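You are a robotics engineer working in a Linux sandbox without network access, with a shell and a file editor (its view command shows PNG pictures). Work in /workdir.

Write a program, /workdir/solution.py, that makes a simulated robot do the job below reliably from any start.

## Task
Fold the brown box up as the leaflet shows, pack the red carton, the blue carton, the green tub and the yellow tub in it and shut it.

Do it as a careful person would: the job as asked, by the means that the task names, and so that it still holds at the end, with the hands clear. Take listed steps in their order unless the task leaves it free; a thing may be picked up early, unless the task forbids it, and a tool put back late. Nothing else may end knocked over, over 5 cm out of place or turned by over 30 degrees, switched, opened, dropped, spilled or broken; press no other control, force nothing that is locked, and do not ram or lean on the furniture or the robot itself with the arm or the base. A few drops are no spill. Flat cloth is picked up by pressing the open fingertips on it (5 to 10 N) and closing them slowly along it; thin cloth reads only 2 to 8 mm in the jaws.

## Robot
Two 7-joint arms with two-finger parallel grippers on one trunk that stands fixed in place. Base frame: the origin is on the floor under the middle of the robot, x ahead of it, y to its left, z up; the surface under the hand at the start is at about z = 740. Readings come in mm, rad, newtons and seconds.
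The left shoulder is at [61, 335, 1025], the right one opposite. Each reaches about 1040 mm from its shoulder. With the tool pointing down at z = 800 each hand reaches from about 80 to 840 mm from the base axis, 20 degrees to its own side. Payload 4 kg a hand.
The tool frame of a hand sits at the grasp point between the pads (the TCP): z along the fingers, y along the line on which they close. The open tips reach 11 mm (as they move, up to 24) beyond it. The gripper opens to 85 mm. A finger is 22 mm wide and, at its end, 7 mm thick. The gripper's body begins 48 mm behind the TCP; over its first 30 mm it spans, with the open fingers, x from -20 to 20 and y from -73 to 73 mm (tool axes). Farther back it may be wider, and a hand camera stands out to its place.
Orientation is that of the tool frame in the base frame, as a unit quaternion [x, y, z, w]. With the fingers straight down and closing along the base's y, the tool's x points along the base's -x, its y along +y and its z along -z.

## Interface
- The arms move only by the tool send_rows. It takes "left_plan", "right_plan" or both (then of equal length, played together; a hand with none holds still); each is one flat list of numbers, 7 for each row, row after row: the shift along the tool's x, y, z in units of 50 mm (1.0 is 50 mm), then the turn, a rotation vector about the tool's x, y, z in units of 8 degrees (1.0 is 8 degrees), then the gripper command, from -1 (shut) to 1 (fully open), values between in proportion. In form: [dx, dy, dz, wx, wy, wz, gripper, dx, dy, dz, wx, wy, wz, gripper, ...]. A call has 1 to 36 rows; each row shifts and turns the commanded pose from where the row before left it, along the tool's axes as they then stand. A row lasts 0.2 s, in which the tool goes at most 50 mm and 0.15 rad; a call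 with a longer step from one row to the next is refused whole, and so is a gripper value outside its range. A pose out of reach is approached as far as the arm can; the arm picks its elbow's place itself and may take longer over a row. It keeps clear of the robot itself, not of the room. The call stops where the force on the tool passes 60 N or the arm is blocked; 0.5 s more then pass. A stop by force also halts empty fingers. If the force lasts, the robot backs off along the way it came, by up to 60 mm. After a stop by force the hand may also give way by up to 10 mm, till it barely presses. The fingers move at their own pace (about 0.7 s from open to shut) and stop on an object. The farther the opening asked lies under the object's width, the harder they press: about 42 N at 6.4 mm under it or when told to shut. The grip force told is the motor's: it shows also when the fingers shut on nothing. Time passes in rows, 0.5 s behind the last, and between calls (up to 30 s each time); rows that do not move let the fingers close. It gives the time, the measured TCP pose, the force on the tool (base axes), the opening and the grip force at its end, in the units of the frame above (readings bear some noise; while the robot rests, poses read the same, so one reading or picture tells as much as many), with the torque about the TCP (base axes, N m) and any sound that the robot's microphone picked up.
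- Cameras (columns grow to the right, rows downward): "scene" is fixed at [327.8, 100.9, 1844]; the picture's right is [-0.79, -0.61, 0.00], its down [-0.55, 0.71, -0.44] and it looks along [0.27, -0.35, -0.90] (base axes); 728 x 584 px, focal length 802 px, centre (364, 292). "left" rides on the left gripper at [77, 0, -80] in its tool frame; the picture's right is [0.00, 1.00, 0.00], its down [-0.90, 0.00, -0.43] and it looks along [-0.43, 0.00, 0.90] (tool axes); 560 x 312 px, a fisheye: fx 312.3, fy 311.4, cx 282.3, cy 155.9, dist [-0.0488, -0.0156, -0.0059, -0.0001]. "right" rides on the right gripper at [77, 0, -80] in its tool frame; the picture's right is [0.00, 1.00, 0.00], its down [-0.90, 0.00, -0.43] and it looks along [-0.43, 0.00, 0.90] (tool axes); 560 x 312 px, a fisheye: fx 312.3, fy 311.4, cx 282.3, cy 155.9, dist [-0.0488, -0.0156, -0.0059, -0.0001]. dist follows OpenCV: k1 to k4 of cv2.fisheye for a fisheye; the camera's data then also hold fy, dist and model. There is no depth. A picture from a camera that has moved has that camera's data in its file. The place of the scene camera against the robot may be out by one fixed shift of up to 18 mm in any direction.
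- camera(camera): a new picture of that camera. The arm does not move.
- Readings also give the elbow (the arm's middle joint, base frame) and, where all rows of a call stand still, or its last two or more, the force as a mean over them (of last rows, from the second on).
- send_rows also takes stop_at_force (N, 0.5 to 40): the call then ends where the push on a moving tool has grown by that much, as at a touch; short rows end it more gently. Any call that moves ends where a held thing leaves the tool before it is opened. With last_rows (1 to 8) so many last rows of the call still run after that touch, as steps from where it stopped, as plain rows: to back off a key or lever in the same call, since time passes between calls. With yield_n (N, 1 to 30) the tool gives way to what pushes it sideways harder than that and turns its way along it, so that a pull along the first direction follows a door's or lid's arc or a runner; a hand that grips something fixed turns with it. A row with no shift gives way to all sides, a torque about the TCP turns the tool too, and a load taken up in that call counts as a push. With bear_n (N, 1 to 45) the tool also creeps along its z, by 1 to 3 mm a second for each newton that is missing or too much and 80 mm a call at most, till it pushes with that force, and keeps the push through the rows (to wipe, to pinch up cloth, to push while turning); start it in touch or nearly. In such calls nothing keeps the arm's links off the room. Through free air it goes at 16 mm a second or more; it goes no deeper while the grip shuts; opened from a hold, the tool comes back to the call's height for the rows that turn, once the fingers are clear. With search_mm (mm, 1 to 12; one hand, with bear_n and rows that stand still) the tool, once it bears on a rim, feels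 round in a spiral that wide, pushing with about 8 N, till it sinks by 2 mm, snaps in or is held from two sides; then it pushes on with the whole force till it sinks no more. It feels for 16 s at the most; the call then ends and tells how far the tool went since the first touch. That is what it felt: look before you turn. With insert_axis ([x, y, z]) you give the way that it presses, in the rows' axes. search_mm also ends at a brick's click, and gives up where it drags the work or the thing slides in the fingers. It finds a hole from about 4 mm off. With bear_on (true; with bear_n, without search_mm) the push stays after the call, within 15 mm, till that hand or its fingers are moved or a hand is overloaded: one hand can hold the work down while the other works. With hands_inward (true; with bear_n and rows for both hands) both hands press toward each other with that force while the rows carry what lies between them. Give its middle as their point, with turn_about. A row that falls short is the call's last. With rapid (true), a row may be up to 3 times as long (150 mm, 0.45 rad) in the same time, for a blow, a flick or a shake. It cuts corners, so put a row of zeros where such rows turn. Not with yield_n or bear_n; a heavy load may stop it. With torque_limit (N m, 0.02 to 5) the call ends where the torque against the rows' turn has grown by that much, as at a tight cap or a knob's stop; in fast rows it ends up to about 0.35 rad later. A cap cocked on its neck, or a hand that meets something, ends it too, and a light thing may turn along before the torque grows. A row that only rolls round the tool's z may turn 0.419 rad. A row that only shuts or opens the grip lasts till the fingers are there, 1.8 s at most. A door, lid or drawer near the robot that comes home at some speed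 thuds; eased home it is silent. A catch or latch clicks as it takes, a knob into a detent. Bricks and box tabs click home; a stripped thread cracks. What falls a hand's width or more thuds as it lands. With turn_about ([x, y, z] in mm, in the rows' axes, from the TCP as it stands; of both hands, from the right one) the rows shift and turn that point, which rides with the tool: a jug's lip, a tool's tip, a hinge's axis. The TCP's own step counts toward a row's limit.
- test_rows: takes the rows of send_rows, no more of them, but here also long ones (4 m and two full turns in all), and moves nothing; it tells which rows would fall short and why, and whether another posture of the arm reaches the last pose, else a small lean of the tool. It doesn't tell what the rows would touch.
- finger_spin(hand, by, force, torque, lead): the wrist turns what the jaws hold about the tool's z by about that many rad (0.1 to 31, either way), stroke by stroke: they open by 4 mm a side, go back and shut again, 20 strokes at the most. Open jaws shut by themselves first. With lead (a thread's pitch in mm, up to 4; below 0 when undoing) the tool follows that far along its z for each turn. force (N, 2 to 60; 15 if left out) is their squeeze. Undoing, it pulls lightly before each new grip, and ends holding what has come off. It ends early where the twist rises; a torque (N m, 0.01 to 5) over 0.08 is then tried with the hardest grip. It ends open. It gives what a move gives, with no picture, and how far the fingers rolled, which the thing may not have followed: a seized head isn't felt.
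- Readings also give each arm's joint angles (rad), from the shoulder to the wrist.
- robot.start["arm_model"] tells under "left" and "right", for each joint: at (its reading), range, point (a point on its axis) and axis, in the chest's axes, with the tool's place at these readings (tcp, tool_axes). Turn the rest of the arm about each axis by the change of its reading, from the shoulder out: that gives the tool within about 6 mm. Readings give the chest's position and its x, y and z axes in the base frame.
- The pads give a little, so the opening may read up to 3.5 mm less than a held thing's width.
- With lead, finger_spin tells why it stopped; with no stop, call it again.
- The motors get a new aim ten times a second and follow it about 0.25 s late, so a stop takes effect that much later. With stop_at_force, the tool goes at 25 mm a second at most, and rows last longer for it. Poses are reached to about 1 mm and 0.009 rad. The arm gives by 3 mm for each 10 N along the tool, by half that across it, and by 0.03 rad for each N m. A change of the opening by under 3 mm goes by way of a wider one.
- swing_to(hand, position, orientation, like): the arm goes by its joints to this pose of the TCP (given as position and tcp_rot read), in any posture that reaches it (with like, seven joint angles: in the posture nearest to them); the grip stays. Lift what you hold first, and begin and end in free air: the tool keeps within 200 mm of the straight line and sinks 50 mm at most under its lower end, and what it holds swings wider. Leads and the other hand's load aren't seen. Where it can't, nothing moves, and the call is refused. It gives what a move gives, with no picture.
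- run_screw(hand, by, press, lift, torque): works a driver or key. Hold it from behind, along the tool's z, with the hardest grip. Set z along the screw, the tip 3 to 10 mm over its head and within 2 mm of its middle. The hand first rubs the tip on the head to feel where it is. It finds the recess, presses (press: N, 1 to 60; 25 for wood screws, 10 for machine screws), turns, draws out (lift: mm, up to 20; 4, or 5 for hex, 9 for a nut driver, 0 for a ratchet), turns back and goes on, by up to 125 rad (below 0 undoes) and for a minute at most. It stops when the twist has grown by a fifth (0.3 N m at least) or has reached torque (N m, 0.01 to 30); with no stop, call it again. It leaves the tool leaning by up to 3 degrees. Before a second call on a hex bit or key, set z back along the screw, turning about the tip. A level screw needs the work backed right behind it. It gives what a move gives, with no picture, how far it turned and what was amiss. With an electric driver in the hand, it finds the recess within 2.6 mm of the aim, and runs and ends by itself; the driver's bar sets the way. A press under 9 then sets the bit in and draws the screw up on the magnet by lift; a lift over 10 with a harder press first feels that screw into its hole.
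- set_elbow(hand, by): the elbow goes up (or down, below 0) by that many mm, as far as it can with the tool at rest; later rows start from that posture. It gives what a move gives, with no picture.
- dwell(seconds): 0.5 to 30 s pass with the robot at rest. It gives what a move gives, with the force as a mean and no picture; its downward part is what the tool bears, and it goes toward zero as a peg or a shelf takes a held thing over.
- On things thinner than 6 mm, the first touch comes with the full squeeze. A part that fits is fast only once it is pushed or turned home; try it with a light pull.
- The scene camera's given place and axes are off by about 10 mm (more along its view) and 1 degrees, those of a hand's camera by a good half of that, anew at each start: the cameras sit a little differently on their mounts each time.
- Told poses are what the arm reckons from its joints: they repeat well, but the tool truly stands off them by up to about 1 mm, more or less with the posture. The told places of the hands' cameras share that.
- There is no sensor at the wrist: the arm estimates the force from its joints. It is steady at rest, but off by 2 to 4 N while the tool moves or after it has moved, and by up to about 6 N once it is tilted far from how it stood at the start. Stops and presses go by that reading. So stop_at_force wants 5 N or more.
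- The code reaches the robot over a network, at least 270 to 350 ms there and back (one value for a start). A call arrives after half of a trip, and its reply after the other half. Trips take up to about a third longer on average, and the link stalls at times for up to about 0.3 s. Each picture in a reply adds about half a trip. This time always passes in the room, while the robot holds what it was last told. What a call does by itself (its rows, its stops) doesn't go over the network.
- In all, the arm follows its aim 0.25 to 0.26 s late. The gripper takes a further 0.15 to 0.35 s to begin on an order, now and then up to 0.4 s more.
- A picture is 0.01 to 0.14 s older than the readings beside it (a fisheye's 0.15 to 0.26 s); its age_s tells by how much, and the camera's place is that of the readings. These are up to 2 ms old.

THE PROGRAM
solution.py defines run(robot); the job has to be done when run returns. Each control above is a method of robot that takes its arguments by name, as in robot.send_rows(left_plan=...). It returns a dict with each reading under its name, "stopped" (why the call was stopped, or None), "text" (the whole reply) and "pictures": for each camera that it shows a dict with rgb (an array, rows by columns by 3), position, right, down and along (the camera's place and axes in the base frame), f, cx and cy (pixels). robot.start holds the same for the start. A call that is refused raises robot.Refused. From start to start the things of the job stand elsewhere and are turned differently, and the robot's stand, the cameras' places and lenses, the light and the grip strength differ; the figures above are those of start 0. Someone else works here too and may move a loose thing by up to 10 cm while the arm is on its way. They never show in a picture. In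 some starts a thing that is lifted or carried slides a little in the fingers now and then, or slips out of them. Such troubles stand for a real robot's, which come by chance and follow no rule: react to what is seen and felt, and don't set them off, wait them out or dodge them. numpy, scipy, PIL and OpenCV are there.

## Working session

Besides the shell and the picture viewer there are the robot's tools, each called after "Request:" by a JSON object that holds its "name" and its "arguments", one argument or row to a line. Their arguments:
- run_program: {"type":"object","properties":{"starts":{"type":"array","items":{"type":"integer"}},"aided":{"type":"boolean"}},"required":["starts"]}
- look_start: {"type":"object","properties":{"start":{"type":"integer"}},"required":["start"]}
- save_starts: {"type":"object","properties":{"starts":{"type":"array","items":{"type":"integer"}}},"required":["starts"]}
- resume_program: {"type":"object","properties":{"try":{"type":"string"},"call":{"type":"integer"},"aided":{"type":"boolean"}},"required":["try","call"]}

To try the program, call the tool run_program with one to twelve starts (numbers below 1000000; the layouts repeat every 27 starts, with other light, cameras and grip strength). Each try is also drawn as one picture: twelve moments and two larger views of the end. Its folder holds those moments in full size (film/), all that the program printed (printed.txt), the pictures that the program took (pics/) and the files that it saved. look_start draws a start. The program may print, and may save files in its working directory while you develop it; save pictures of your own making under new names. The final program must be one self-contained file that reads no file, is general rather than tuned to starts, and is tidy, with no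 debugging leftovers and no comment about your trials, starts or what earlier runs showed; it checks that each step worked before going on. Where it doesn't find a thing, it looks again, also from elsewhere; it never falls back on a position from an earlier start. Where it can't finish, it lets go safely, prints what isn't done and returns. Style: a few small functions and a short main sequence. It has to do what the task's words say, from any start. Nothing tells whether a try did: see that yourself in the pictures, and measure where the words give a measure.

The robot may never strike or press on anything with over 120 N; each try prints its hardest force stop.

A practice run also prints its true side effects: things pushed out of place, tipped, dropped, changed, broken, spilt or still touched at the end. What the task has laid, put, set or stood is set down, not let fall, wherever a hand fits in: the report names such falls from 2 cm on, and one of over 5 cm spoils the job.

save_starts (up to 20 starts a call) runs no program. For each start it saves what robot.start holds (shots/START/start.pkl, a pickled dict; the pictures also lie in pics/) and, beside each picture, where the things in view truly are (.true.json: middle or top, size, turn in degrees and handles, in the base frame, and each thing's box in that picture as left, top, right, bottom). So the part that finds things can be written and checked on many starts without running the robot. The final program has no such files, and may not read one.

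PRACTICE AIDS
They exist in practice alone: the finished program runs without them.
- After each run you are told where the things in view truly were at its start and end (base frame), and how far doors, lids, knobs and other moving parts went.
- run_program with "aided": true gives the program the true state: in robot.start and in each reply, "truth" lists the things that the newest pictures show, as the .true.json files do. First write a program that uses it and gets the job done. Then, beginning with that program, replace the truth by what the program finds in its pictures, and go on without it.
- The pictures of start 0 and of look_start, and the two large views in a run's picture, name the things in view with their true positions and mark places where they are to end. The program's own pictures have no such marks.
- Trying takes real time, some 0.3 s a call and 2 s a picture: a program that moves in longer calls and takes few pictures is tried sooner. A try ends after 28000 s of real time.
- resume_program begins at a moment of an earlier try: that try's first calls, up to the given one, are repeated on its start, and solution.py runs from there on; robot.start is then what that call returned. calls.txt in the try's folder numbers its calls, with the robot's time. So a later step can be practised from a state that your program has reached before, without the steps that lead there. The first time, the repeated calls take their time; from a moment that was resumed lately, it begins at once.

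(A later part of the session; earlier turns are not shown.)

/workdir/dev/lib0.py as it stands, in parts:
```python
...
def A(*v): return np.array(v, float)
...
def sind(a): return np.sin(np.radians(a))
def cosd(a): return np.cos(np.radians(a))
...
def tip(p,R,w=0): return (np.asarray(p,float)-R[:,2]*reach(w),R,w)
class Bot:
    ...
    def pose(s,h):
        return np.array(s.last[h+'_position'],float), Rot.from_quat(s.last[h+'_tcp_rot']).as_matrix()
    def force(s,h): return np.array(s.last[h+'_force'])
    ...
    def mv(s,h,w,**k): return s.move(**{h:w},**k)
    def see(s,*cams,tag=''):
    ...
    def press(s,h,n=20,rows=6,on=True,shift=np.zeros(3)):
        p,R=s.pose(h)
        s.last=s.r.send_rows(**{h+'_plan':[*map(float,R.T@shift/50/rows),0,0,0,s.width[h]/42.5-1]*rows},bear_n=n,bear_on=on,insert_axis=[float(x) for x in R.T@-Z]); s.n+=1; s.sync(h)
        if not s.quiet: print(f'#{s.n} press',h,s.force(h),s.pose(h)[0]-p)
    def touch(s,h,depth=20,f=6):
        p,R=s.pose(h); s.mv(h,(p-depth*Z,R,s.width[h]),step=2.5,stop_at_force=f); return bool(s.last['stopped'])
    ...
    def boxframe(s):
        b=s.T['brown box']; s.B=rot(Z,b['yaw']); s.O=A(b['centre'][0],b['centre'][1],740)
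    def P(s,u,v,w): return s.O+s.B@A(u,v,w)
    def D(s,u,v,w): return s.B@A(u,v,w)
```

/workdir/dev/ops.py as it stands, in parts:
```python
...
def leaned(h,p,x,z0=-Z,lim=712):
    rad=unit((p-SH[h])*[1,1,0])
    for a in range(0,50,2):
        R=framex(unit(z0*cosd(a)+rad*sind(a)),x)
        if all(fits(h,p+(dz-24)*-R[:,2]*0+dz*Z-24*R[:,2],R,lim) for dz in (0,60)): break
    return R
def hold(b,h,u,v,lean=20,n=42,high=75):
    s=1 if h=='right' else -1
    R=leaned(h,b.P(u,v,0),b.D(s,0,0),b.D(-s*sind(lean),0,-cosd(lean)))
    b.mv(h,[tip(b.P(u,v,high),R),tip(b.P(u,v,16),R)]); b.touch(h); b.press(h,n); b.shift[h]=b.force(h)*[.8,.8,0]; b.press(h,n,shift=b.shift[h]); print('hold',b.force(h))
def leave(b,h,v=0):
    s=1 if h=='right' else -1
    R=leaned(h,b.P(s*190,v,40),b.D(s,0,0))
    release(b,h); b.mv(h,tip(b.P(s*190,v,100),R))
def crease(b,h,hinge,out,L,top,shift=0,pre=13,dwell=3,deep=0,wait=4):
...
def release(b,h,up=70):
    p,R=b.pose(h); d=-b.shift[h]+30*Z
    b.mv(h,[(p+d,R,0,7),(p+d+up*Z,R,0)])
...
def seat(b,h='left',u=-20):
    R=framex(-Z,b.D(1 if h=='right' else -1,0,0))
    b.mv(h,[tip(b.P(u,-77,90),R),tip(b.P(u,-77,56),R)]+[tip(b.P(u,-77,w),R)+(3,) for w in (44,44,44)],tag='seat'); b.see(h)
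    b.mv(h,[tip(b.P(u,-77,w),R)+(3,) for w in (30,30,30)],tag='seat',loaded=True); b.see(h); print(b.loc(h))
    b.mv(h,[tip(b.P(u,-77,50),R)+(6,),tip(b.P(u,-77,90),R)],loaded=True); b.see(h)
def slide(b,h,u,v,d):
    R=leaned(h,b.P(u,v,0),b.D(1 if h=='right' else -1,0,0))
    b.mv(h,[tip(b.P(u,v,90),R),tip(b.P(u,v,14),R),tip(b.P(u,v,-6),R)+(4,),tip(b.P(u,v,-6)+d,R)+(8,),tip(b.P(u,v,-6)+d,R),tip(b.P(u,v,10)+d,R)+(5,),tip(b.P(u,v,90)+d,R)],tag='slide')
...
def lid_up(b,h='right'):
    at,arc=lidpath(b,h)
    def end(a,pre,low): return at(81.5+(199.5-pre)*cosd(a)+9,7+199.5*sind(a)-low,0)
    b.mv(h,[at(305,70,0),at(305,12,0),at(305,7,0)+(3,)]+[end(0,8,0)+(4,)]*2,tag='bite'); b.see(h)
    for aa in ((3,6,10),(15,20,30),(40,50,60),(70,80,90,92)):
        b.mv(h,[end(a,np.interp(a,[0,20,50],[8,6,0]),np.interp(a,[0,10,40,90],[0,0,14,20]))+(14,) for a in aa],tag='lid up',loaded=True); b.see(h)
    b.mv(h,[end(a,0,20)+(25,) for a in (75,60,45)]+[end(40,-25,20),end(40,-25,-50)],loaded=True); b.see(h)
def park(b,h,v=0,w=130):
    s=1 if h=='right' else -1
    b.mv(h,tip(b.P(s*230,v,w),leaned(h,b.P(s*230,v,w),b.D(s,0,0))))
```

```bash
cd /workdir; cat runs/034_start0/printed.txt | head -80; cat dev/geo.py; cat dev/kin.py; cat dev/sheet.py
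```

```text
#111  seen: f_wall=90 i_wall=101 lb_ear=87 l_side=91 rb_ear=84 r_side=91 w_top=78 ([520.0, -198.0, 741.0], -84.0, 0)
#113 t=266.3 seat | l e[ 0.5 -0.6  5.5] 0d w0 Fl[-1  2  9] heard: click, click
#114  seen: i_wall=98 w_top=81 ([520.0, -199.0, 741.0], -84.0, 0)
#115 t=269.0 seat | l e[ 1.7 -0.5 18.2] 0d w0 Fl[-4  8 27] 
#116  seen: i_wall=88 lf_ear=90 w_top=91 ([520.0, -199.0, 741.0], -84.0, 0)
[-19.2 -75.2  48.2]
#118  seen:  ([520.0, -199.0, 742.0], -84.0, 0)
#119 t=278.1 slide | l e[-0.4  0.5  0.5] 0d w0 Fl[0 1 0] 
#120  seen:  ([495.0, -180.0, 742.0], -85.0, 0)
hold [0.2 0.5 3.6]
#125 t=289.6  | r e[-0.2 -0.  -0.3] 0d w0 Fr[0 1 0] stops so far: 1
#127  seen:  ([499.0, -182.0, 742.0], -85.0, 0)
#128 t=293.1  | r e[ 0.8 -0.3  1.1] 0d w0 Fr[1 0 1] stops so far: 1
#131 t=306.2 crease | r e[ 0.5  0.1 -0.3] 0d w0 Fr[0 0 0] stops so far: 1
#132  seen:  ([496.0, -176.0, 741.0], -83.0, 0)
#133 t=309.3  | r e[ 0.3 -0.5 -0.2] 0d w0 Fr[0 0 0] stops so far: 1
#134  seen:  ([497.0, -176.0, 741.0], -83.0, 0)
#135 t=313.6  | r e[ 0.5  0.9 -0. ] 0d w0 Fr[0 1 0] stops so far: 1
#138 t=331.9 crease | r e[ 0.6 -0.   3.4] 0d w0 Fr[-2  1  5] stops so far: 1
#139  seen:  ([483.0, -170.0, 742.0], -85.0, 0)
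#140 t=335.3  | r e[0.3 0.5 0.2] 0d w0 Fr[0 2 0] stops so far: 1
#141  seen:  ([483.0, -170.0, 741.0], -85.0, 0)
#142 t=339.3  | r e[-0.3 -1.2 -0.3] 0d w0 Fr[0 1 0] stops so far: 1
#143 t=342.3  | l e[ 0.4 -1.3  0.9] 0d w0 Fl[1 0 1] stops so far: 1
#144 t=344.0  | l e[-0.1  0.4  0. ] 0d w0 Fl[ 1 -1  1] stops so far: 1
#145 t=346.2  | r e[-0.2  0.3  0.8] 1d w0 Fr[0 1 0] stops so far: 1
hold [ 3.6  2.9 38.2]
#150  seen:  ([484.0, -170.0, 742.0], -85.0, 0)
#151 t=356.0  | l e[0.6 0.3 0. ] 0d w0 Fl[ 1 -1  1] Fr[ 2  2 42] stops so far: 1
#154 t=369.0 crease | l e[ 0.8 -6.2 13.9] 2d w0 Fl[ 1 -6 14] Fr[ 1  2 41] stops so far: 1
#155  seen: ll_wing=132 ([485.0, -169.0, 742.0], -86.0, 0)
#156 t=372.8  | l e[-0.8  1.   0.1] 0d w0 Fl[0 1 1] Fr[ 1  2 41] stops so far: 1
#157  seen: ll_wing=70 ([485.0, -169.0, 742.0], -86.0, 0)
#158 t=375.5  | r e[-10.   -1.2 -35.8] 3d w0 Fr[-1  0 -1] stops so far: 1
#159 t=377.1  | r e[ 0.5 -0.8  0. ] 0d w0 Fr[-1  2  0] stops so far: 1
#160  seen:  ([485.0, -169.0, 742.0], -86.0, 0)
#161 t=380.8  | l e[-0.2  1.   0.8] 0d w0 Fl[ 0 -1  1] stops so far: 1
hold [ 1.6 -1.9 27.1]
#165  seen:  ([486.0, -170.0, 741.0], -86.0, 0)
#166 t=391.4 bite Fl[ 1 -2 29] | r e[ 1.7 -0.4  2.9] 0d w0 Fr[2 1 3] stops so far: 1
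#167  seen:  ([486.0, -170.0, 741.0], -86.0, 0)
#168 t=393.4 lid up Fl[ 1 -2 29] | r e[ 0.1 -0.3 -0.9] 0d w0 Fr[0 0 0] stops so far: 1
#169  seen:  ([486.0, -170.0, 741.0], -86.0, 0)
#170 t=396.8 lid up Fl[ 1 -2 29] | r e[ 0.9 -0.6 -0.7] 0d w0 Fr[ 0  2 -1] stops so far: 1
#171  seen:  ([486.0, -170.0, 741.0], -86.0, 0)
#172 t=399.9 lid up Fl[ 2 -2 29] | r e[ 1.2 -0.  -1.2] 0d w0 Fr[0 2 0] stops so far: 1
#173  seen: rf_ear=90 ([486.0, -170.0, 741.0], -86.0, 0)
#174 t=403.2 lid up Fl[ 1 -2 29] | r e[ 1.4  0.4 -0.2] 0d w0 Fr[0 2 0] stops so far: 1
#175  seen:  ([486.0, -170.0, 741.0], -86.0, 0)
#176 t=406.9  Fl[ 0 -2 30] | r e[1.2 0.2 0.1] 0d w0 Fr[0 1 0] stops so far: 1
#177  seen:  ([486.0, -170.0, 741.0], -86.0, 0)
#178  seen:  ([486.0, -170.0, 741.0], -86.0, 0)
import json,pickle,numpy as np,cv2,glob
def truth(s):
    T={}
    for c in ['scene','left','right']:
        for t in json.load(open(f'/workdir/shots/{s}/pics/000_{c}.true.json'))['things']: T[t['name']]=t
    return T
def project(cam,P):
    d=np.asarray(P,float)-np.asarray(cam['position'])
    x,y,z=d@np.asarray(cam['right']),d@np.asarray(cam['down']),d@np.asarray(cam['along'])
    if cam.get('model')=='fisheye':
        r=np.hypot(x,y)+1e-9; th=np.arctan2(r,z); k=cam['dist']
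        td=th*(1+k[0]*th**2+k[1]*th**4+k[2]*th**6+k[3]*th**8)
        return np.stack([cam['cx']+cam['f']*td*x/r,cam['cy']+cam['fy']*td*y/r],-1)
    return np.stack([cam['cx']+cam['f']*x/z,cam['cy']+cam['f']*y/z],-1)
def loadpic(path):
    cam=json.load(open(path.replace('.png','.json'))); cam['rgb']=cv2.imread(path)[:,:,::-1].copy(); return cam
import numpy as np, pickle
from scipy.spatial.transform import Rotation as Rot
from scipy.optimize import least_squares
_s=pickle.load(open('/workdir/shots/0/start.pkl','rb')); AM=_s['arm_model']; CH=np.array([0,0,1024.7])
def fk(h,q):
    m=AM[h]; R=np.eye(3); t=np.zeros(3); pts=[]
    for i in range(7):
        a=np.array(m['axis'][i]); p=np.array(m['point'][i]); pts.append(R@p+t+CH)
        Ri=Rot.from_rotvec(a/np.linalg.norm(a)*(q[i]-m['at'][i])).as_matrix()
        t=t+R@(p-Ri@p); R=R@Ri
    return R@np.array(m['tcp'])+t+CH, R@np.array(m['tool_axes']).T, np.array(pts)
def ik(h,p,R,q0,q3=None):
    lim=np.array(AM[h]['range'])
    def f(q):
        a,B,_=fk(h,q); return np.r_[a-p,300*Rot.from_matrix(B.T@R).as_rotvec(),(0.5*(q-q0) if q3 is None else 20*(q[2]-q3))]
    r=least_squares(f,np.clip(q0,lim[:,0]+1e-3,lim[:,1]-1e-3),bounds=lim.T); return r.x,np.linalg.norm(r.fun[:6])
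import sys,cv2,glob,numpy as np
run=glob.glob(f'/workdir/runs/{sys.argv[1]}*')[0]; fs=sorted(glob.glob(run+'/pics/*.png'))
sel=[fs[int(a)] if a.lstrip('-').isdigit() else glob.glob(f'{run}/pics/{a}*.png')[0] for a in sys.argv[2:]]
ims=[]
for f in sel:
    im=cv2.imread(f); g=min(2.5,110/max(im.mean(),1)); im=np.clip(im*max(g,1),0,255).astype(np.uint8)
    if im.shape[0]>400: im=cv2.resize(im,(560,449),interpolation=cv2.INTER_AREA)
    cv2.putText(im,f.split('/')[-1][:-4],(5,18),0,0.6,(0,255,255),1); ims.append(im)
n=3 if len(ims)>4 else 2
rows=[]
for i in range(0,len(ims),n):
    r=ims[i:i+n]; H=max(x.shape[0] for x in r)
    r=[np.pad(x,((0,H-x.shape[0]),(0,0),(0,0))) for x in r]; r+=[np.zeros_like(r[0])]*(n-len(r)); rows.append(np.hstack(r))
cv2.imwrite('/workdir/v/a.png',np.vstack(rows))
```

```bash
cd /workdir; sed -n 118,128p runs/034_start0/calls.txt | cut -c1-600; ls runs/034_start0; ls runs/034_start0/pics | tail -30
```

```text
118 272.3 s camera
119 278.1 s send_rows
120 278.4 s camera
121 281.0 s send_rows
122 283.2 s send_rows
123 285.2 s send_rows
124 287.8 s send_rows
125 289.6 s send_rows
126 290.0 s camera
127 290.4 s camera
128 293.1 s send_rows
calls.txt
film
film.png
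pics
printed.txt
solution.py
177_right.json
177_right.png
179_right.json
179_right.png
188_scene.json
188_scene.png
189_left.json
189_left.png
194_left.json
194_left.png
197_left.json
197_left.png
200_scene.json
200_scene.png
205_scene.json
205_scene.png
207_right.json
207_right.png
209_right.json
209_right.png
211_right.json
211_right.png
213_right.json
213_right.png
215_right.json
215_right.png
217_right.json
217_right.png
218_scene.json
218_scene.png
```

View /workdir/v/blank_raw.png

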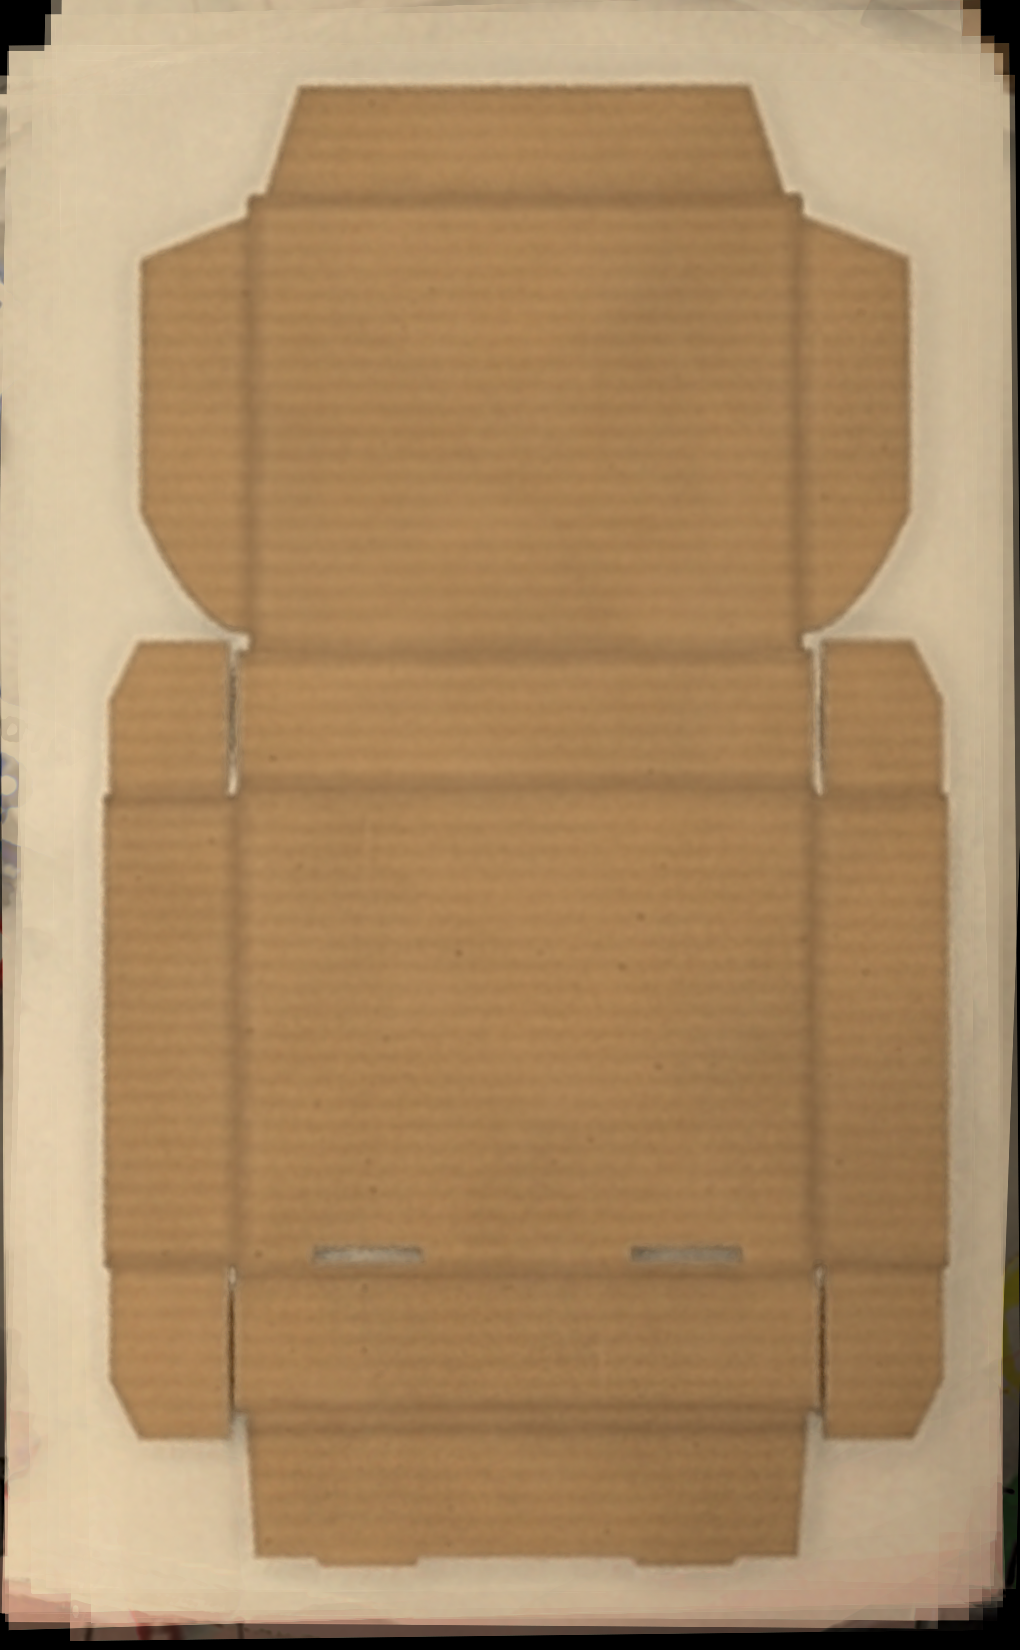

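```bash
cd /workdir/dev; cat > e11.py <<'EOF'
def run(robot):
    b=Bot(robot,110); b.quiet=True
    b.see('scene'); b.boxframe(); park(b,'right'); seat(b)
    slide(b,'left',0,10,A(-42,30,0)); b.see('left'); b.boxframe()
    b.quiet=False
    h='left'; u,v=-35,205; s=-1; lean=20
    R=leaned(h,b.P(u,v,0),b.D(s,0,0),b.D(-s*sind(lean),0,-cosd(lean))); print(R[:,2]*100,R[:,0]*100)
    b.mv(h,[tip(b.P(u,v,75),R),tip(b.P(u,v,16),R)]); print(b.last['text']); b.touch(h); print(b.last['text']); b.press(h,42); print(b.last['text'])
    b.shift[h]=b.force(h)*[.8,.8,0]; b.press(h,42,shift=b.shift[h]); print(b.last['text']); b.see('scene','left')
EOF
cat lib0.py ops.py e11.py > ../solution.py
```

```text
(no output)
```

Request:
{"name": "resume_program", "arguments": {
  "try": "032_start0",
  "call": 110,
  "aided": true
}}

```text
start 0: the program ran to its end; ended at 289 s after 16 calls; force stops 0; side effects: ox box lid is still touched; picture: runs/035_start0/film.png
truly, at the start (base frame, mm): brown box middle [587.0, -235.0, 741.0], turned -82.0 degrees; red carton middle [726.0, 82.0, 756.0], turned -54.0 degrees; brown box inside top [589.0, -235.0, 743.0], turned -82.0 degrees; blue carton middle [640.0, -41.0, 756.0], turned 77.0 degrees; green tub middle [454.0, -489.0, 756.0], turned 27.0 degrees; yellow tub middle [631.0, -500.0, 756.0], turned 78.0 degrees; brown box right front ear middle [499.0, -368.0, 741.0], turned to -0.0 degrees (shut 90.0, open 0.0); brown box right side middle [605.0, -353.0, 741.0], turned to 0.0 degrees (shut 90.0, open 0.0); pivot pin middle [707.0, 462.0, 749.0], turned -90.0 degrees; brown box front wall middle [484.0, -250.0, 741.0], turned to -0.0 degrees (shut 90.0, open 0.0); brown box wall top middle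 [458.0, -254.0, 741.0], turned to -0.0 degrees (shut 90.0, open 0.0); brown box inner wall middle [433.0, -258.0, 741.0], turned to 0.0 degrees (shut 90.0, open 0.0); ball knob middle [715.0, 392.0, 754.0], turned -90.0 degrees; brown box right back ear middle [707.0, -337.0, 741.0], turned to 0.0 degrees (shut 90.0, open 0.0); red lever middle [775.0, 517.0, 756.0], turned -93.0 degrees; brown box back wall middle [690.0, -220.0, 741.0], turned to -0.0 degrees (shut 90.0, open 0.0)
truly, at the end (base frame, mm): brown box middle [499.0, -183.0, 742.0], turned -85.0 degrees; red carton middle [660.0, -641.0, 756.0], turned -90.0 degrees; brown box inside top [501.0, -183.0, 743.0], turned -85.0 degrees; blue carton middle [532.0, -621.0, 756.0], turned 0.0 degrees; green tub middle [454.0, -489.0, 756.0], turned 27.0 degrees; yellow tub middle [631.0, -500.0, 756.0], turned 78.0 degrees; brown box lid middle [702.0, -165.0, 741.0], turned to 0.0 degrees (shut 90.0, open 0.0); brown box left lid wing middle [695.0, -56.0, 742.0], turned to 0.4 degrees (shut 90.0, open 0.0); brown box lid flap middle [796.0, -156.0, 742.0], turned to 0.2 degrees (shut 90.0, open 0.0); brown box back wall middle [603.0, -173.0, 742.0], turned to -0.1 degrees (shut 90.0, open 0.0); brown box left back ear middle [572.0, -105.0, 764.0], turned to 86.6 degrees (shut 90.0, open 0.0); brown box right lid wing middle [714.0, -273.0, 742.0], turned to 0.1 degrees (shut 90.0, open 0.0); brown box right back ear middle [586.0, -246.0, 764.0], turned to 83.8 degrees (shut 90.0, open 0.0); brown box right side middle [508.0, -279.0, 764.0], turned to 90.7 degrees (shut 90.0, open 0.0); brown box left side middle [491.0, -87.0, 764.0], turned to 90.7 degrees (shut 90.0, open 0.0); brown box inner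 wall middle [425.0, -189.0, 764.0], turned to 87.7 degrees (shut 90.0, open 0.0)
truly, parts that move: brown box right front ear turns from 90 (shut) to 0 (open) degrees: -0 at the start, -0 to -0 on the way, -0 at the end; brown box right side turns from 90 (shut) to 0 (open) degrees: 0 at the start, 0 to 90.7 on the way, 90.7 at the end; brown box front wall turns from 90 (shut) to 0 (open) degrees: -0 at the start, -0 to 90.6 on the way, 89.4 at the end; brown box wall top turns from 90 (shut) to 0 (open) degrees: -0 at the start, -0 to 91.4 on the way, 91.4 at the end; brown box inner wall turns from 90 (shut) to 0 (open) degrees: 0 at the start, 0 to 100.6 on the way, 87.7 at the end; brown box right back ear turns from 90 (shut) to 0 (open) degrees: 0 at the start, 0 to 83.9 on the way, 83.8 at the end; brown box back wall turns from 90 (shut) to 0 (open) degrees: -0 at the start, -0.1 to -0 on the way, -0.1 at the end; brown box left side turns from 90 (shut) to 0 (open) degrees: 90.7 at the start, 90.7 to 90.7 on the way, 90.7 at the end
 [-0.1, 1.4, 0.5]
right_wrist_torque: [-0.24, 0.02, -0.01]
right_grip_width: 0.0
right_finger_force: 31.3
right_joint angles: [-0.122, 0.581, 0.124, 1.576, -0.087, 0.991, -1.189]
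right_elbow: [288.9, -363.9, 1376.0]
left joints allow a turn about the tool's z of: [5.411, -1.222]
chest position: [0.0, -0.1, 1024.7]
chest axes: [[1.0, 0.0, 0.0], [0.0, 1.0, 0.0], [0.0, 0.0, 1.0]]
stopped in row 7 (left hand): the force on the tool changed by as much as was asked; the commanded pose now lies on the row's line, as far along as the tool got
#123 press left [-9.4  7.3 36.3] [ 4.5 -3.  -0.4]
time_s: 285.2
left_position: [698.7, -122.4, 769.2]
left_tcp_rot: [0.667, 0.72, -0.113, 0.155]
left_force: [-9.4, 7.3, 36.3]
left_mean force: [-6.38, 4.25, 22.71]
left_still pressing with: 42
left_wrist_torque: [0.19, 0.47, 0.0]
left_grip_width: 0.0
left_finger_force: 31.6
left_joint angles: [0.527, 1.276, 0.11, 0.593, -0.459, 1.061, -1.972]
left_elbow: [411.1, 132.1, 1147.1]
right_position: [542.9, -425.7, 894.1]
right_tcp_rot: [0.744, -0.668, -0.002, -0.002]
right_force: [0.0, 1.0, 0.7]
right_mean force: [-0.02, 1.14, 0.59]
right_wrist_torque: [-0.17, 0.08, -0.05]
right_grip_width: 0.0
right_finger_force: 31.8
right_joint angles: [-0.122, 0.581, 0.124, 1.576, -0.087, 0.991, -1.189]
right_elbow: [288.9, -363.9, 1376.0]
left joints allow a turn about the tool's z of: [5.411, -1.222]
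chest position: [-1.0, 0.4, 1024.9]
chest axes: [[1.0, 0.0, 0.001], [0.0, 1.0, -0.0003], [-0.001, 0.0003, 1.0]]
#124 press left [0.5 0.2 3.5] [-0.6  0.5  0.2]
time_s: 287.8
left_position: [698.1, -121.9, 769.4]
left_tcp_rot: [0.666, 0.718, -0.111, 0.171]
left_force: [0.5, 0.2, 3.5]
left_wrist_torque: [0.01, 0.25, -0.05]
left_grip_width: 0.0
left_finger_force: 31.8
left_joint angles: [0.525, 1.236, 0.094, 0.689, -0.469, 0.976, -1.932]
left_elbow: [407.0, 135.0, 1161.9]
right_position: [543.7, -425.9, 893.5]
right_tcp_rot: [0.744, -0.668, -0.002, -0.002]
right_force: [-0.3, 1.7, 1.2]
right_wrist_torque: [-0.37, 0.08, -0.05]
right_grip_width: 0.0
right_finger_force: 31.9
right_joint angles: [-0.122, 0.581, 0.124, 1.576, -0.087, 0.991, -1.189]
right_elbow: [288.9, -363.9, 1376.0]
left joints allow a turn about the tool's z of: [5.411, -1.222]
chest position: [0.1, 0.1, 1024.8]
chest axes: [[1.0, 0.0, 0.0001], [0.0, 1.0, 0.0], [-0.0001, 0.0, 1.0]]
stops so far: 1
stopped in row 6 (left hand): the arm was blocked; the commanded pose is now the measured one
#126  seen:  ([499.0, -183.0, 742.0], -85.0, 0)
```

```bash
cd /workdir/dev; python - <<'EOF'
s=open('ops.py').read()
s=s.replace("R=leaned(h,b.P(u,v,0),b.D(s,0,0),b.D(-s*sind(lean),0,-cosd(lean)))\n    b.mv(h,[tip(b.P(u,v,high)","R=leaned(h,b.P(u,v,0),b.D(s,0,0),b.D(-s*sind(lean),0,-cosd(lean)),lim=680)\n    b.mv(h,[tip(b.P(u,v,high)")
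s=s.replace("print('hold',b.force(h))","print('hold',b.force(h),b.last['stopped'],R[:,2]*100)")
open('ops.py','w').write(s)
EOF
cat > e11.py <<'EOF'
def run(robot):
    b=Bot(robot,120); b.quiet=True
    b.see('left'); b.boxframe()
    hold(b,'left',-35,205,n=36); park(b,'right',200); b.see('scene','right'); b.boxframe(); crease(b,'right',(92.5,215),(1,0),36.5,150,dwell=3)
    crease(b,'right',(45,279.5),(0,1),37.5,175,pre=16,dwell=1,deep=6,wait=20); park(b,'right',200)
    leave(b,'left',200); hold(b,'right',35,205,n=36); b.see('scene','left'); b.boxframe(); crease(b,'left',(-92.5,215),(-1,0),36.5,150,dwell=3)
    leave(b,'right',200); b.see('scene')
    hold(b,'left',-30,20,n=30); b.see('scene'); b.boxframe(); lid_up(b); b.see('scene')
EOF
cat lib0.py ops.py e11.py > ../solution.py; cat ../runs/035_start0/calls.txt | tail -8
```

```text
119 278.1 s send_rows
120 278.4 s camera
121 281.0 s send_rows
122 283.2 s send_rows
123 285.2 s send_rows
124 287.8 s send_rows
125 288.1 s camera
126 288.6 s camera
```

Request:
{"name": "resume_program", "arguments": {
  "try": "035_start0",
  "call": 120,
  "aided": true
}}

```text
start 0: the program ran to its end; ended at 407 s after 59 calls; force stops 0; side effects: ox box is still touched; picture: runs/036_start0/film.png
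truly, at the start (base frame, mm): brown box middle [587.0, -235.0, 741.0], turned -82.0 degrees; red carton middle [726.0, 82.0, 756.0], turned -54.0 degrees; brown box inside top [589.0, -235.0, 743.0], turned -82.0 degrees; blue carton middle [640.0, -41.0, 756.0], turned 77.0 degrees; green tub middle [454.0, -489.0, 756.0], turned 27.0 degrees; yellow tub middle [631.0, -500.0, 756.0], turned 78.0 degrees; brown box right front ear middle [499.0, -368.0, 741.0], turned to -0.0 degrees (shut 90.0, open 0.0); brown box right side middle [605.0, -353.0, 741.0], turned to 0.0 degrees (shut 90.0, open 0.0); pivot pin middle [707.0, 462.0, 749.0], turned -90.0 degrees; brown box front wall middle [484.0, -250.0, 741.0], turned to -0.0 degrees (shut 90.0, open 0.0); brown box wall top middle [458.0, -254.0, 741.0], turned to -0.0 degrees (shut 90.0, open 0.0); brown box inner wall middle [433.0, -258.0, 741.0], turned to 0.0 degrees (shut 90.0, open 0.0); ball knob middle [715.0, 392.0, 754.0], turned -90.0 degrees; brown box right back ear middle [707.0, -337.0, 741.0], turned to 0.0 degrees (shut 90.0, open 0.0); red lever middle [775.0, 517.0, 756.0], turned -93.0 degrees; brown box back wall middle [690.0, -220.0, 741.0], turned to -0.0 degrees (shut 90.0, open 0.0)
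truly, at the end (base frame, mm): brown box middle [484.0, -166.0, 741.0], turned -87.0 degrees; red carton middle [660.0, -641.0, 756.0], turned -90.0 degrees; brown box inside top [486.0, -166.0, 743.0], turned -87.0 degrees; blue carton middle [532.0, -621.0, 756.0], turned 0.0 degrees; green tub middle [454.0, -489.0, 756.0], turned 27.0 degrees; yellow tub middle [631.0, -500.0, 756.0], turned 78.0 degrees; brown box left side middle [478.0, -70.0, 764.0], turned to 90.6 degrees (shut 90.0, open 0.0); brown box left back ear middle [559.0, -91.0, 764.0], turned to 86.4 degrees (shut 90.0, open 0.0); brown box back wall middle [588.0, -160.0, 741.0], turned to 0.1 degrees (shut 90.0, open 0.0); brown box inner wall middle [409.0, -171.0, 764.0], turned to 87.8 degrees (shut 90.0, open 0.0); brown box wall top middle [406.0, -171.0, 786.0], turned to 91.3 degrees (shut 90.0, open 0.0); brown box front wall middle [402.0, -171.0, 764.0], turned to 89.4 degrees (shut 90.0, open 0.0); brown box right back ear middle [569.0, -232.0, 764.0], turned to 83.6 degrees (shut 90.0, open 0.0); brown box right side middle [490.0, -262.0, 764.0], turned to 90.6 degrees (shut 90.0, open 0.0); brown box right front ear middle [410.0, -238.0, 764.0], turned to 89.6 degrees (shut 90.0, open 0.0); brown box lid middle [687.0, -154.0, 742.0], turned to -0.1 degrees (shut 90.0, open 0.0)
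truly, parts that move: brown box right front ear turns from 90 (shut) to 0 (open) degrees: -0 at the start, -0 to 89.6 on the way, 89.6 at the end; brown box right side turns from 90 (shut) to 0 (open) degrees: 0 at the start, 0 to 90.7 on the way, 90.6 at the end; brown box front wall turns from 90 (shut) to 0 (open) degrees: -0 at the start, -0 to 90.6 on the way, 89.4 at the end; brown box wall top turns from 90 (shut) to 0 (open) degrees: -0 at the start, -0 to 91.4 on the way, 91.3 at the end; brown box inner wall turns from 90 (shut) to 0 (open) degrees: 0 at the start, 0 to 100.6 on the way, 87.8 at the end; brown box right back ear turns from 90 (shut) to 0 (open) degrees: 0 at the start, 0 to 83.9 on the way, 83.6 at the end; brown box back wall turns from 90 (shut) to 0 (open) degrees: -0 at the start, -0.1 to 0.1 on the way, 0.1 at the end; brown box left side turns from 90 (shut) to 0 (open) degrees: 90.7 at the start, 90.6 to 90.7 on the way, 90.6 at the end
1
#132 t=307.4 crease | r e[ 0.7  0.9 -0.7] 0d w0 Fr[0 0 0] stops so far: 1
#133  seen:  ([496.0, -175.0, 741.0], -83.0, 0)
#134 t=310.4  | r e[ 1.1  0.3 -1.1] 0d w0 Fr[-1  0  0] stops so far: 1
#135  seen:  ([496.0, -175.0, 741.0], -83.0, 0)
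#136 t=314.7  | r e[-0.6  0.4  0.1] 0d w0 Fr[0 0 1] stops so far: 1
#139 t=332.9 crease | r e[-0.   0.1  3.7] 0d w0 Fr[-1  1  6] stops so far: 1
#140  seen:  ([481.0, -167.0, 742.0], -86.0, 0)
#141 t=336.4  | r e[-1.2  0.5 -0.7] 0d w0 Fr[-1  2  0] stops so far: 1
#142  seen:  ([481.0, -167.0, 741.0], -86.0, 0)
#143 t=340.4  | r e[ 0.1 -0.4  1.1] 0d w0 Fr[-1  1  0] stops so far: 1
#144 t=343.4  | l e[-0.2  0.1  1.1] 0d w0 Fl[1 0 0] stops so far: 1
#145 t=345.1  | l e[ 0.2 -0.1 -0.3] 0d w0 Fl[1 0 1] stops so far: 1
#146 t=347.4  | r e[-0.2 -0.6  0.3] 0d w0 Fr[0 1 1] stops so far: 1
hold [ 3.5  1.  32. ] None [ -3.   34.1 -94. ]
#151  seen:  ([483.0, -167.0, 742.0], -86.0, 0)
#152 t=357.0  | l e[ 1.   0.2 -0.6] 0d w0 Fl[0 0 2] Fr[ 2  1 35] stops so far: 1
#155 t=370.0 crease | l e[-1.9  2.   1.4] 0d w0 Fl[-1  3  4] Fr[ 2  0 35] stops so far: 1
#156  seen: ll_wing=141 ([484.0, -166.0, 742.0], -87.0, 0)
#157 t=373.3  | l e[ 0.5 -0.1 -0.2] 0d w0 Fl[1 0 2] Fr[ 2  0 35] stops so far: 1
#158  seen: ll_wing=76 ([484.0, -166.0, 742.0], -87.0, 0)
#159 t=376.0  | r e[ -8.9   0.9 -30.3] 2d w0 Fr[0 0 0] stops so far: 1
#160 t=377.6  | r e[0.4 0.3 0.9] 0d w0 Fr[1 2 0] stops so far: 1
#161  seen:  ([483.0, -166.0, 742.0], -86.0, 0)
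#162 t=380.6  | l e[-0.5  0.   0.1] 0d w0 Fl[ 2 -1  2] stops so far: 1
hold [ 1.6 -3.4 26.6] None [  2.4 -34.1 -94. ]
#166  seen:  ([484.0, -166.0, 741.0], -86.0, 0)
#167 t=391.3 bite Fl[ 2 -3 29] | r e[ 0.5 -0.2  2.6] 0d w0 Fr[2 1 3] stops so far: 1
#168  seen:  ([484.0, -166.0, 741.0], -87.0, 0)
#169 t=393.2 lid up Fl[ 2 -3 29] | r e[0.  0.2 0.6] 0d w0 Fr[0 1 0] stops so far: 1
#170  seen:  ([484.0, -166.0, 741.0], -87.0, 0)
#171 t=396.1 lid up Fl[ 1 -3 29] | r e[0.2 0.1 0. ] 0d w0 Fr[ 0  2 -1] stops so far: 1
#172  seen:  ([484.0, -166.0, 741.0], -87.0, 0)
#173 t=399.3 lid up Fl[ 2 -3 29] | r e[ 0.  -0.4  0.5] 0d w0 Fr[0 1 0] stops so far: 1
#174  seen: rf_ear=90 ([484.0, -166.0, 741.0], -87.0, 0)
#175 t=402.7 lid up Fl[ 1 -3 29] | r e[ 0.2 -0.5  0.3] 0d w0 Fr[0 1 0] stops so far: 1
#176  seen:  ([484.0, -166.0, 741.0], -87.0, 0)
#177 t=406.4  Fl[ 1 -3 29] | r e[-0.2  0.2  0.6] 0d w0 Fr[0 2 0] stops so far: 1
#178  seen:  ([484.0, -166.0, 741.0], -87.0, 0)
#179  seen:  ([484.0, -166.0, 741.0], -87.0, 0)
```

```bash
cd /workdir; cat runs/036_start0/printed.txt
```

```text
#121  seen: f_wall=89 i_wall=88 lb_ear=87 lf_ear=90 l_side=91 rb_ear=84 r_side=91 w_top=91 ([494.0, -180.0, 741.0], -85.0, 0)
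hold [-0.4  0.   3.3] stopped in row 6 (left hand): the arm was blocked; the commanded pose is now the measured one [ 13.8 -40.7 -90.3]
#126 t=290.8  | r e[-0.3 -1.4  0.1] 0d w0 Fr[0 1 0] stops so far: 1
#128  seen:  ([498.0, -182.0, 742.0], -85.0, 0)
#129 t=293.7  | r e[ 0.4 -0.1  0.7] 0d w0 Fr[-1  0  1] stops so far: 1
#132 t=307.4 crease | r e[ 0.7  0.9 -0.7] 0d w0 Fr[0 0 0] stops so far: 1
#133  seen:  ([496.0, -175.0, 741.0], -83.0, 0)
#134 t=310.4  | r e[ 1.1  0.3 -1.1] 0d w0 Fr[-1  0  0] stops so far: 1
#135  seen:  ([496.0, -175.0, 741.0], -83.0, 0)
#136 t=314.7  | r e[-0.6  0.4  0.1] 0d w0 Fr[0 0 1] stops so far: 1
#139 t=332.9 crease | r e[-0.   0.1  3.7] 0d w0 Fr[-1  1  6] stops so far: 1
#140  seen:  ([481.0, -167.0, 742.0], -86.0, 0)
#141 t=336.4  | r e[-1.2  0.5 -0.7] 0d w0 Fr[-1  2  0] stops so far: 1
#142  seen:  ([481.0, -167.0, 741.0], -86.0, 0)
#143 t=340.4  | r e[ 0.1 -0.4  1.1] 0d w0 Fr[-1  1  0] stops so far: 1
#144 t=343.4  | l e[-0.2  0.1  1.1] 0d w0 Fl[1 0 0] stops so far: 1
#145 t=345.1  | l e[ 0.2 -0.1 -0.3] 0d w0 Fl[1 0 1] stops so far: 1
#146 t=347.4  | r e[-0.2 -0.6  0.3] 0d w0 Fr[0 1 1] stops so far: 1
hold [ 3.5  1.  32. ] None [ -3.   34.1 -94. ]
#151  seen:  ([483.0, -167.0, 742.0], -86.0, 0)
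#152 t=357.0  | l e[ 1.   0.2 -0.6] 0d w0 Fl[0 0 2] Fr[ 2  1 35] stops so far: 1
#155 t=370.0 crease | l e[-1.9  2.   1.4] 0d w0 Fl[-1  3  4] Fr[ 2  0 35] stops so far: 1
#156  seen: ll_wing=141 ([484.0, -166.0, 742.0], -87.0, 0)
#157 t=373.3  | l e[ 0.5 -0.1 -0.2] 0d w0 Fl[1 0 2] Fr[ 2  0 35] stops so far: 1
#158  seen: ll_wing=76 ([484.0, -166.0, 742.0], -87.0, 0)
#159 t=376.0  | r e[ -8.9   0.9 -30.3] 2d w0 Fr[0 0 0] stops so far: 1
#160 t=377.6  | r e[0.4 0.3 0.9] 0d w0 Fr[1 2 0] stops so far: 1
#161  seen:  ([483.0, -166.0, 742.0], -86.0, 0)
#162 t=380.6  | l e[-0.5  0.   0.1] 0d w0 Fl[ 2 -1  2] stops so far: 1
hold [ 1.6 -3.4 26.6] None [  2.4 -34.1 -94. ]
#166  seen:  ([484.0, -166.0, 741.0], -86.0, 0)
#167 t=391.3 bite Fl[ 2 -3 29] | r e[ 0.5 -0.2  2.6] 0d w0 Fr[2 1 3] stops so far: 1
#168  seen:  ([484.0, -166.0, 741.0], -87.0, 0)
#169 t=393.2 lid up Fl[ 2 -3 29] | r e[0.  0.2 0.6] 0d w0 Fr[0 1 0] stops so far: 1
#170  seen:  ([484.0, -166.0, 741.0], -87.0, 0)
#171 t=396.1 lid up Fl[ 1 -3 29] | r e[0.2 0.1 0. ] 0d w0 Fr[ 0  2 -1] stops so far: 1
#172  seen:  ([484.0, -166.0, 741.0], -87.0, 0)
#173 t=399.3 lid up Fl[ 2 -3 29] | r e[ 0.  -0.4  0.5] 0d w0 Fr[0 1 0] stops so far: 1
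#174  seen: rf_ear=90 ([484.0, -166.0, 741.0], -87.0, 0)
#175 t=402.7 lid up Fl[ 1 -3 29] | r e[ 0.2 -0.5  0.3] 0d w0 Fr[0 1 0] stops so far: 1
#176  seen:  ([484.0, -166.0, 741.0], -87.0, 0)
#177 t=406.4  Fl[ 1 -3 29] | r e[-0.2  0.2  0.6] 0d w0 Fr[0 2 0] stops so far: 1
#178  seen:  ([484.0, -166.0, 741.0], -87.0, 0)
#179  seen:  ([484.0, -166.0, 741.0], -87.0, 0)
```

```bash
cd /workdir/dev; sed -i 's/and .touch. not in extra): print/and "touch" not in extra and len(extra)>17): print/' lib0.py; grep -n "len(extra)" lib0.py | cut -c1-150
cat > e11.py <<'EOF'
def trial(b,n,ff,second,rows=6):
    h='left'; u,v=-35,205; s=-1; lean=20
    R=leaned(h,b.P(u,v,0),b.D(s,0,0),b.D(-s*sind(lean),0,-cosd(lean)),lim=700)
    b.mv(h,[tip(b.P(u,v,40),R),tip(b.P(u,v,16),R)]); b.touch(h); p0=b.pose(h)[0]
    b.press(h,n,shift=ff); print(n,ff,second,'1st',b.force(h),b.last['stopped'],b.pose(h)[0]-p0)
    b.shift[h]=ff+0
    if second is not None:
        d=b.force(h)*[second,second,0]; b.shift[h]=ff+d
        b.press(h,n,shift=d,rows=rows); print('  2nd',b.force(h),b.last['stopped'],b.pose(h)[0]-p0)
def run(robot):
    b=Bot(robot,120); b.quiet=True
    b.see('left'); b.boxframe()
    for a in ((36,A(0,0,0),0),(26,A(0,0,0),.8),(36,A(-9,7,0),None),(36,A(-9,7,0),.8),(42,A(-12,9,0),None)):
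        trial(b,*a); release(b,'left',20); b.see('left'); b.boxframe()
EOF
cat lib0.py ops.py e11.py > ../solution.py
```

```text
57:        if not s.quiet or tag or (extra and "touch" not in extra and len(extra)>17): print(msg,extra)
```

Request:
{"name": "resume_program", "arguments": {
  "try": "035_start0",
  "call": 120,
  "aided": true
}}

```text
start 0: the program ran to its end; ended at 328 s after 29 calls; force stops 0; side effects: none; picture: runs/037_start0/film.png
truly, at the start (base frame, mm): brown box middle [587.0, -235.0, 741.0], turned -82.0 degrees; red carton middle [726.0, 82.0, 756.0], turned -54.0 degrees; brown box inside top [589.0, -235.0, 743.0], turned -82.0 degrees; blue carton middle [640.0, -41.0, 756.0], turned 77.0 degrees; green tub middle [454.0, -489.0, 756.0], turned 27.0 degrees; yellow tub middle [631.0, -500.0, 756.0], turned 78.0 degrees; brown box right front ear middle [499.0, -368.0, 741.0], turned to -0.0 degrees (shut 90.0, open 0.0); brown box right side middle [605.0, -353.0, 741.0], turned to 0.0 degrees (shut 90.0, open 0.0); pivot pin middle [707.0, 462.0, 749.0], turned -90.0 degrees; brown box front wall middle [484.0, -250.0, 741.0], turned to -0.0 degrees (shut 90.0, open 0.0); brown box wall top middle [458.0, -254.0, 741.0], turned to -0.0 degrees (shut 90.0, open 0.0); brown box inner wall middle [433.0, -258.0, 741.0], turned to 0.0 degrees (shut 90.0, open 0.0); ball knob middle [715.0, 392.0, 754.0], turned -90.0 degrees; brown box right back ear middle [707.0, -337.0, 741.0], turned to 0.0 degrees (shut 90.0, open 0.0); red lever middle [775.0, 517.0, 756.0], turned -93.0 degrees; brown box back wall middle [690.0, -220.0, 741.0], turned to -0.0 degrees (shut 90.0, open 0.0)
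truly, at the end (base frame, mm): brown box middle [499.0, -183.0, 742.0], turned -85.0 degrees; red carton middle [660.0, -641.0, 756.0], turned -90.0 degrees; brown box inside top [501.0, -183.0, 743.0], turned -85.0 degrees; blue carton middle [532.0, -621.0, 756.0], turned 0.0 degrees; green tub middle [454.0, -489.0, 756.0], turned 27.0 degrees; yellow tub middle [631.0, -500.0, 756.0], turned 78.0 degrees; brown box lid middle [701.0, -164.0, 741.0], turned to 0.0 degrees (shut 90.0, open 0.0); brown box left lid wing middle [694.0, -55.0, 742.0], turned to 0.3 degrees (shut 90.0, open 0.0); brown box lid flap middle [795.0, -155.0, 742.0], turned to 0.2 degrees (shut 90.0, open 0.0); brown box back wall middle [603.0, -173.0, 742.0], turned to -0.0 degrees (shut 90.0, open 0.0); brown box left back ear middle [572.0, -105.0, 764.0], turned to 86.6 degrees (shut 90.0, open 0.0); brown box right lid wing middle [714.0, -273.0, 742.0], turned to 0.1 degrees (shut 90.0, open 0.0); brown box right back ear middle [586.0, -246.0, 764.0], turned to 83.8 degrees (shut 90.0, open 0.0); brown box right side middle [508.0, -279.0, 764.0], turned to 90.7 degrees (shut 90.0, open 0.0); brown box left side middle [490.0, -87.0, 764.0], turned to 90.7 degrees (shut 90.0, open 0.0); brown box wall top middle [421.0, -190.0, 786.0], turned to 91.4 degrees (shut 90.0, open 0.0)
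truly, parts that move: brown box right front ear turns from 90 (shut) to 0 (open) degrees: -0 at the start, -0 to -0 on the way, -0 at the end; brown box right side turns from 90 (shut) to 0 (open) degrees: 0 at the start, 0 to 90.7 on the way, 90.7 at the end; brown box front wall turns from 90 (shut) to 0 (open) degrees: -0 at the start, -0 to 89.4 on the way, 89.4 at the end; brown box wall top turns from 90 (shut) to 0 (open) degrees: -0 at the start, -0 to 91.4 on the way, 91.4 at the end; brown box inner wall turns from 90 (shut) to 0 (open) degrees: 0 at the start, 0 to 87.7 on the way, 87.7 at the end; brown box right back ear turns from 90 (shut) to 0 (open) degrees: 0 at the start, 0 to 83.8 on the way, 83.8 at the end; brown box back wall turns from 90 (shut) to 0 (open) degrees: -0 at the start, -0.1 to -0 on the way, -0 at the end; brown box left side turns from 90 (shut) to 0 (open) degrees: 90.7 at the start, 90.7 to 90.7 on the way, 90.7 at the end
#121  seen: f_wall=89 i_wall=88 lb_ear=87 lf_ear=90 l_side=91 rb_ear=84 r_side=91 w_top=91 ([494.0, -180.0, 741.0], -85.0, 0)
36 [0. 0. 0.] 0 1st [-9.5  7.6 34.7] None [ 2.5 -2.  -1. ]
  2nd [-11.    8.4  37. ] None [ 2.6 -2.  -1. ]
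#127  seen:  ([497.0, -182.0, 742.0], -85.0, 0)
26 [0. 0. 0.] 0.8 1st [-6.9  6.  25.6] None [ 1.5 -1.5 -0.8]
  2nd [ 4.3 -3.2 23.1] None [ 1.  -1.2 -0.8]
#133  seen:  ([498.0, -182.0, 742.0], -85.0, 0)
36 [-9.  7.  0.] None 1st [ 2.1 -1.4 29.7] None [-1.   0.3 -0.8]
#138  seen:  ([498.0, -183.0, 742.0], -85.0, 0)
36 [-9.  7.  0.] 0.8 1st [ 2.6 -1.9 29.8] None [-1.   0.4 -0.8]
  2nd [-5.2  3.8 37.7] None [-0.8  0.3 -0.9]
#144  seen:  ([499.0, -183.0, 742.0], -85.0, 0)
42 [-12.   9.   0.] None 1st [0.3 0.6 3.1] stopped in row 6 (left hand): the arm was blocked; the commanded pose is now the measured one [-1.7  1.5  0. ]
#149  seen:  ([499.0, -183.0, 742.0], -85.0, 0)
```

```bash
cd /workdir/dev; python - <<'EOF'
s=open('ops.py').read()
s=s.replace("lim=680)","lim=700)").replace("b.force(h)*[.8,.8,0]","b.force(h)*[.55,.55,0]")
open('ops.py','w').write(s)
EOF
cat > e11.py <<'EOF'
def run(robot):
    b=Bot(robot,120); b.quiet=True
    b.see('left'); b.boxframe()
    hold(b,'left',-35,205,n=32); park(b,'right',200); b.see('scene','right'); b.boxframe(); crease(b,'right',(92.5,215),(1,0),36.5,150,dwell=3)
    crease(b,'right',(45,279.5),(0,1),37.5,175,pre=16,dwell=1,deep=6,wait=20); park(b,'right',200)
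    leave(b,'left',200); hold(b,'right',35,205,n=32); b.see('scene','left'); b.boxframe(); crease(b,'left',(-92.5,215),(-1,0),36.5,150,dwell=3)
    leave(b,'right',200); b.see('scene')
    hold(b,'left',-30,20,n=30); b.see('scene'); b.boxframe(); lid_up(b); b.see('scene')
EOF
cat lib0.py ops.py e11.py > ../solution.py
```

```text
(no output)
```

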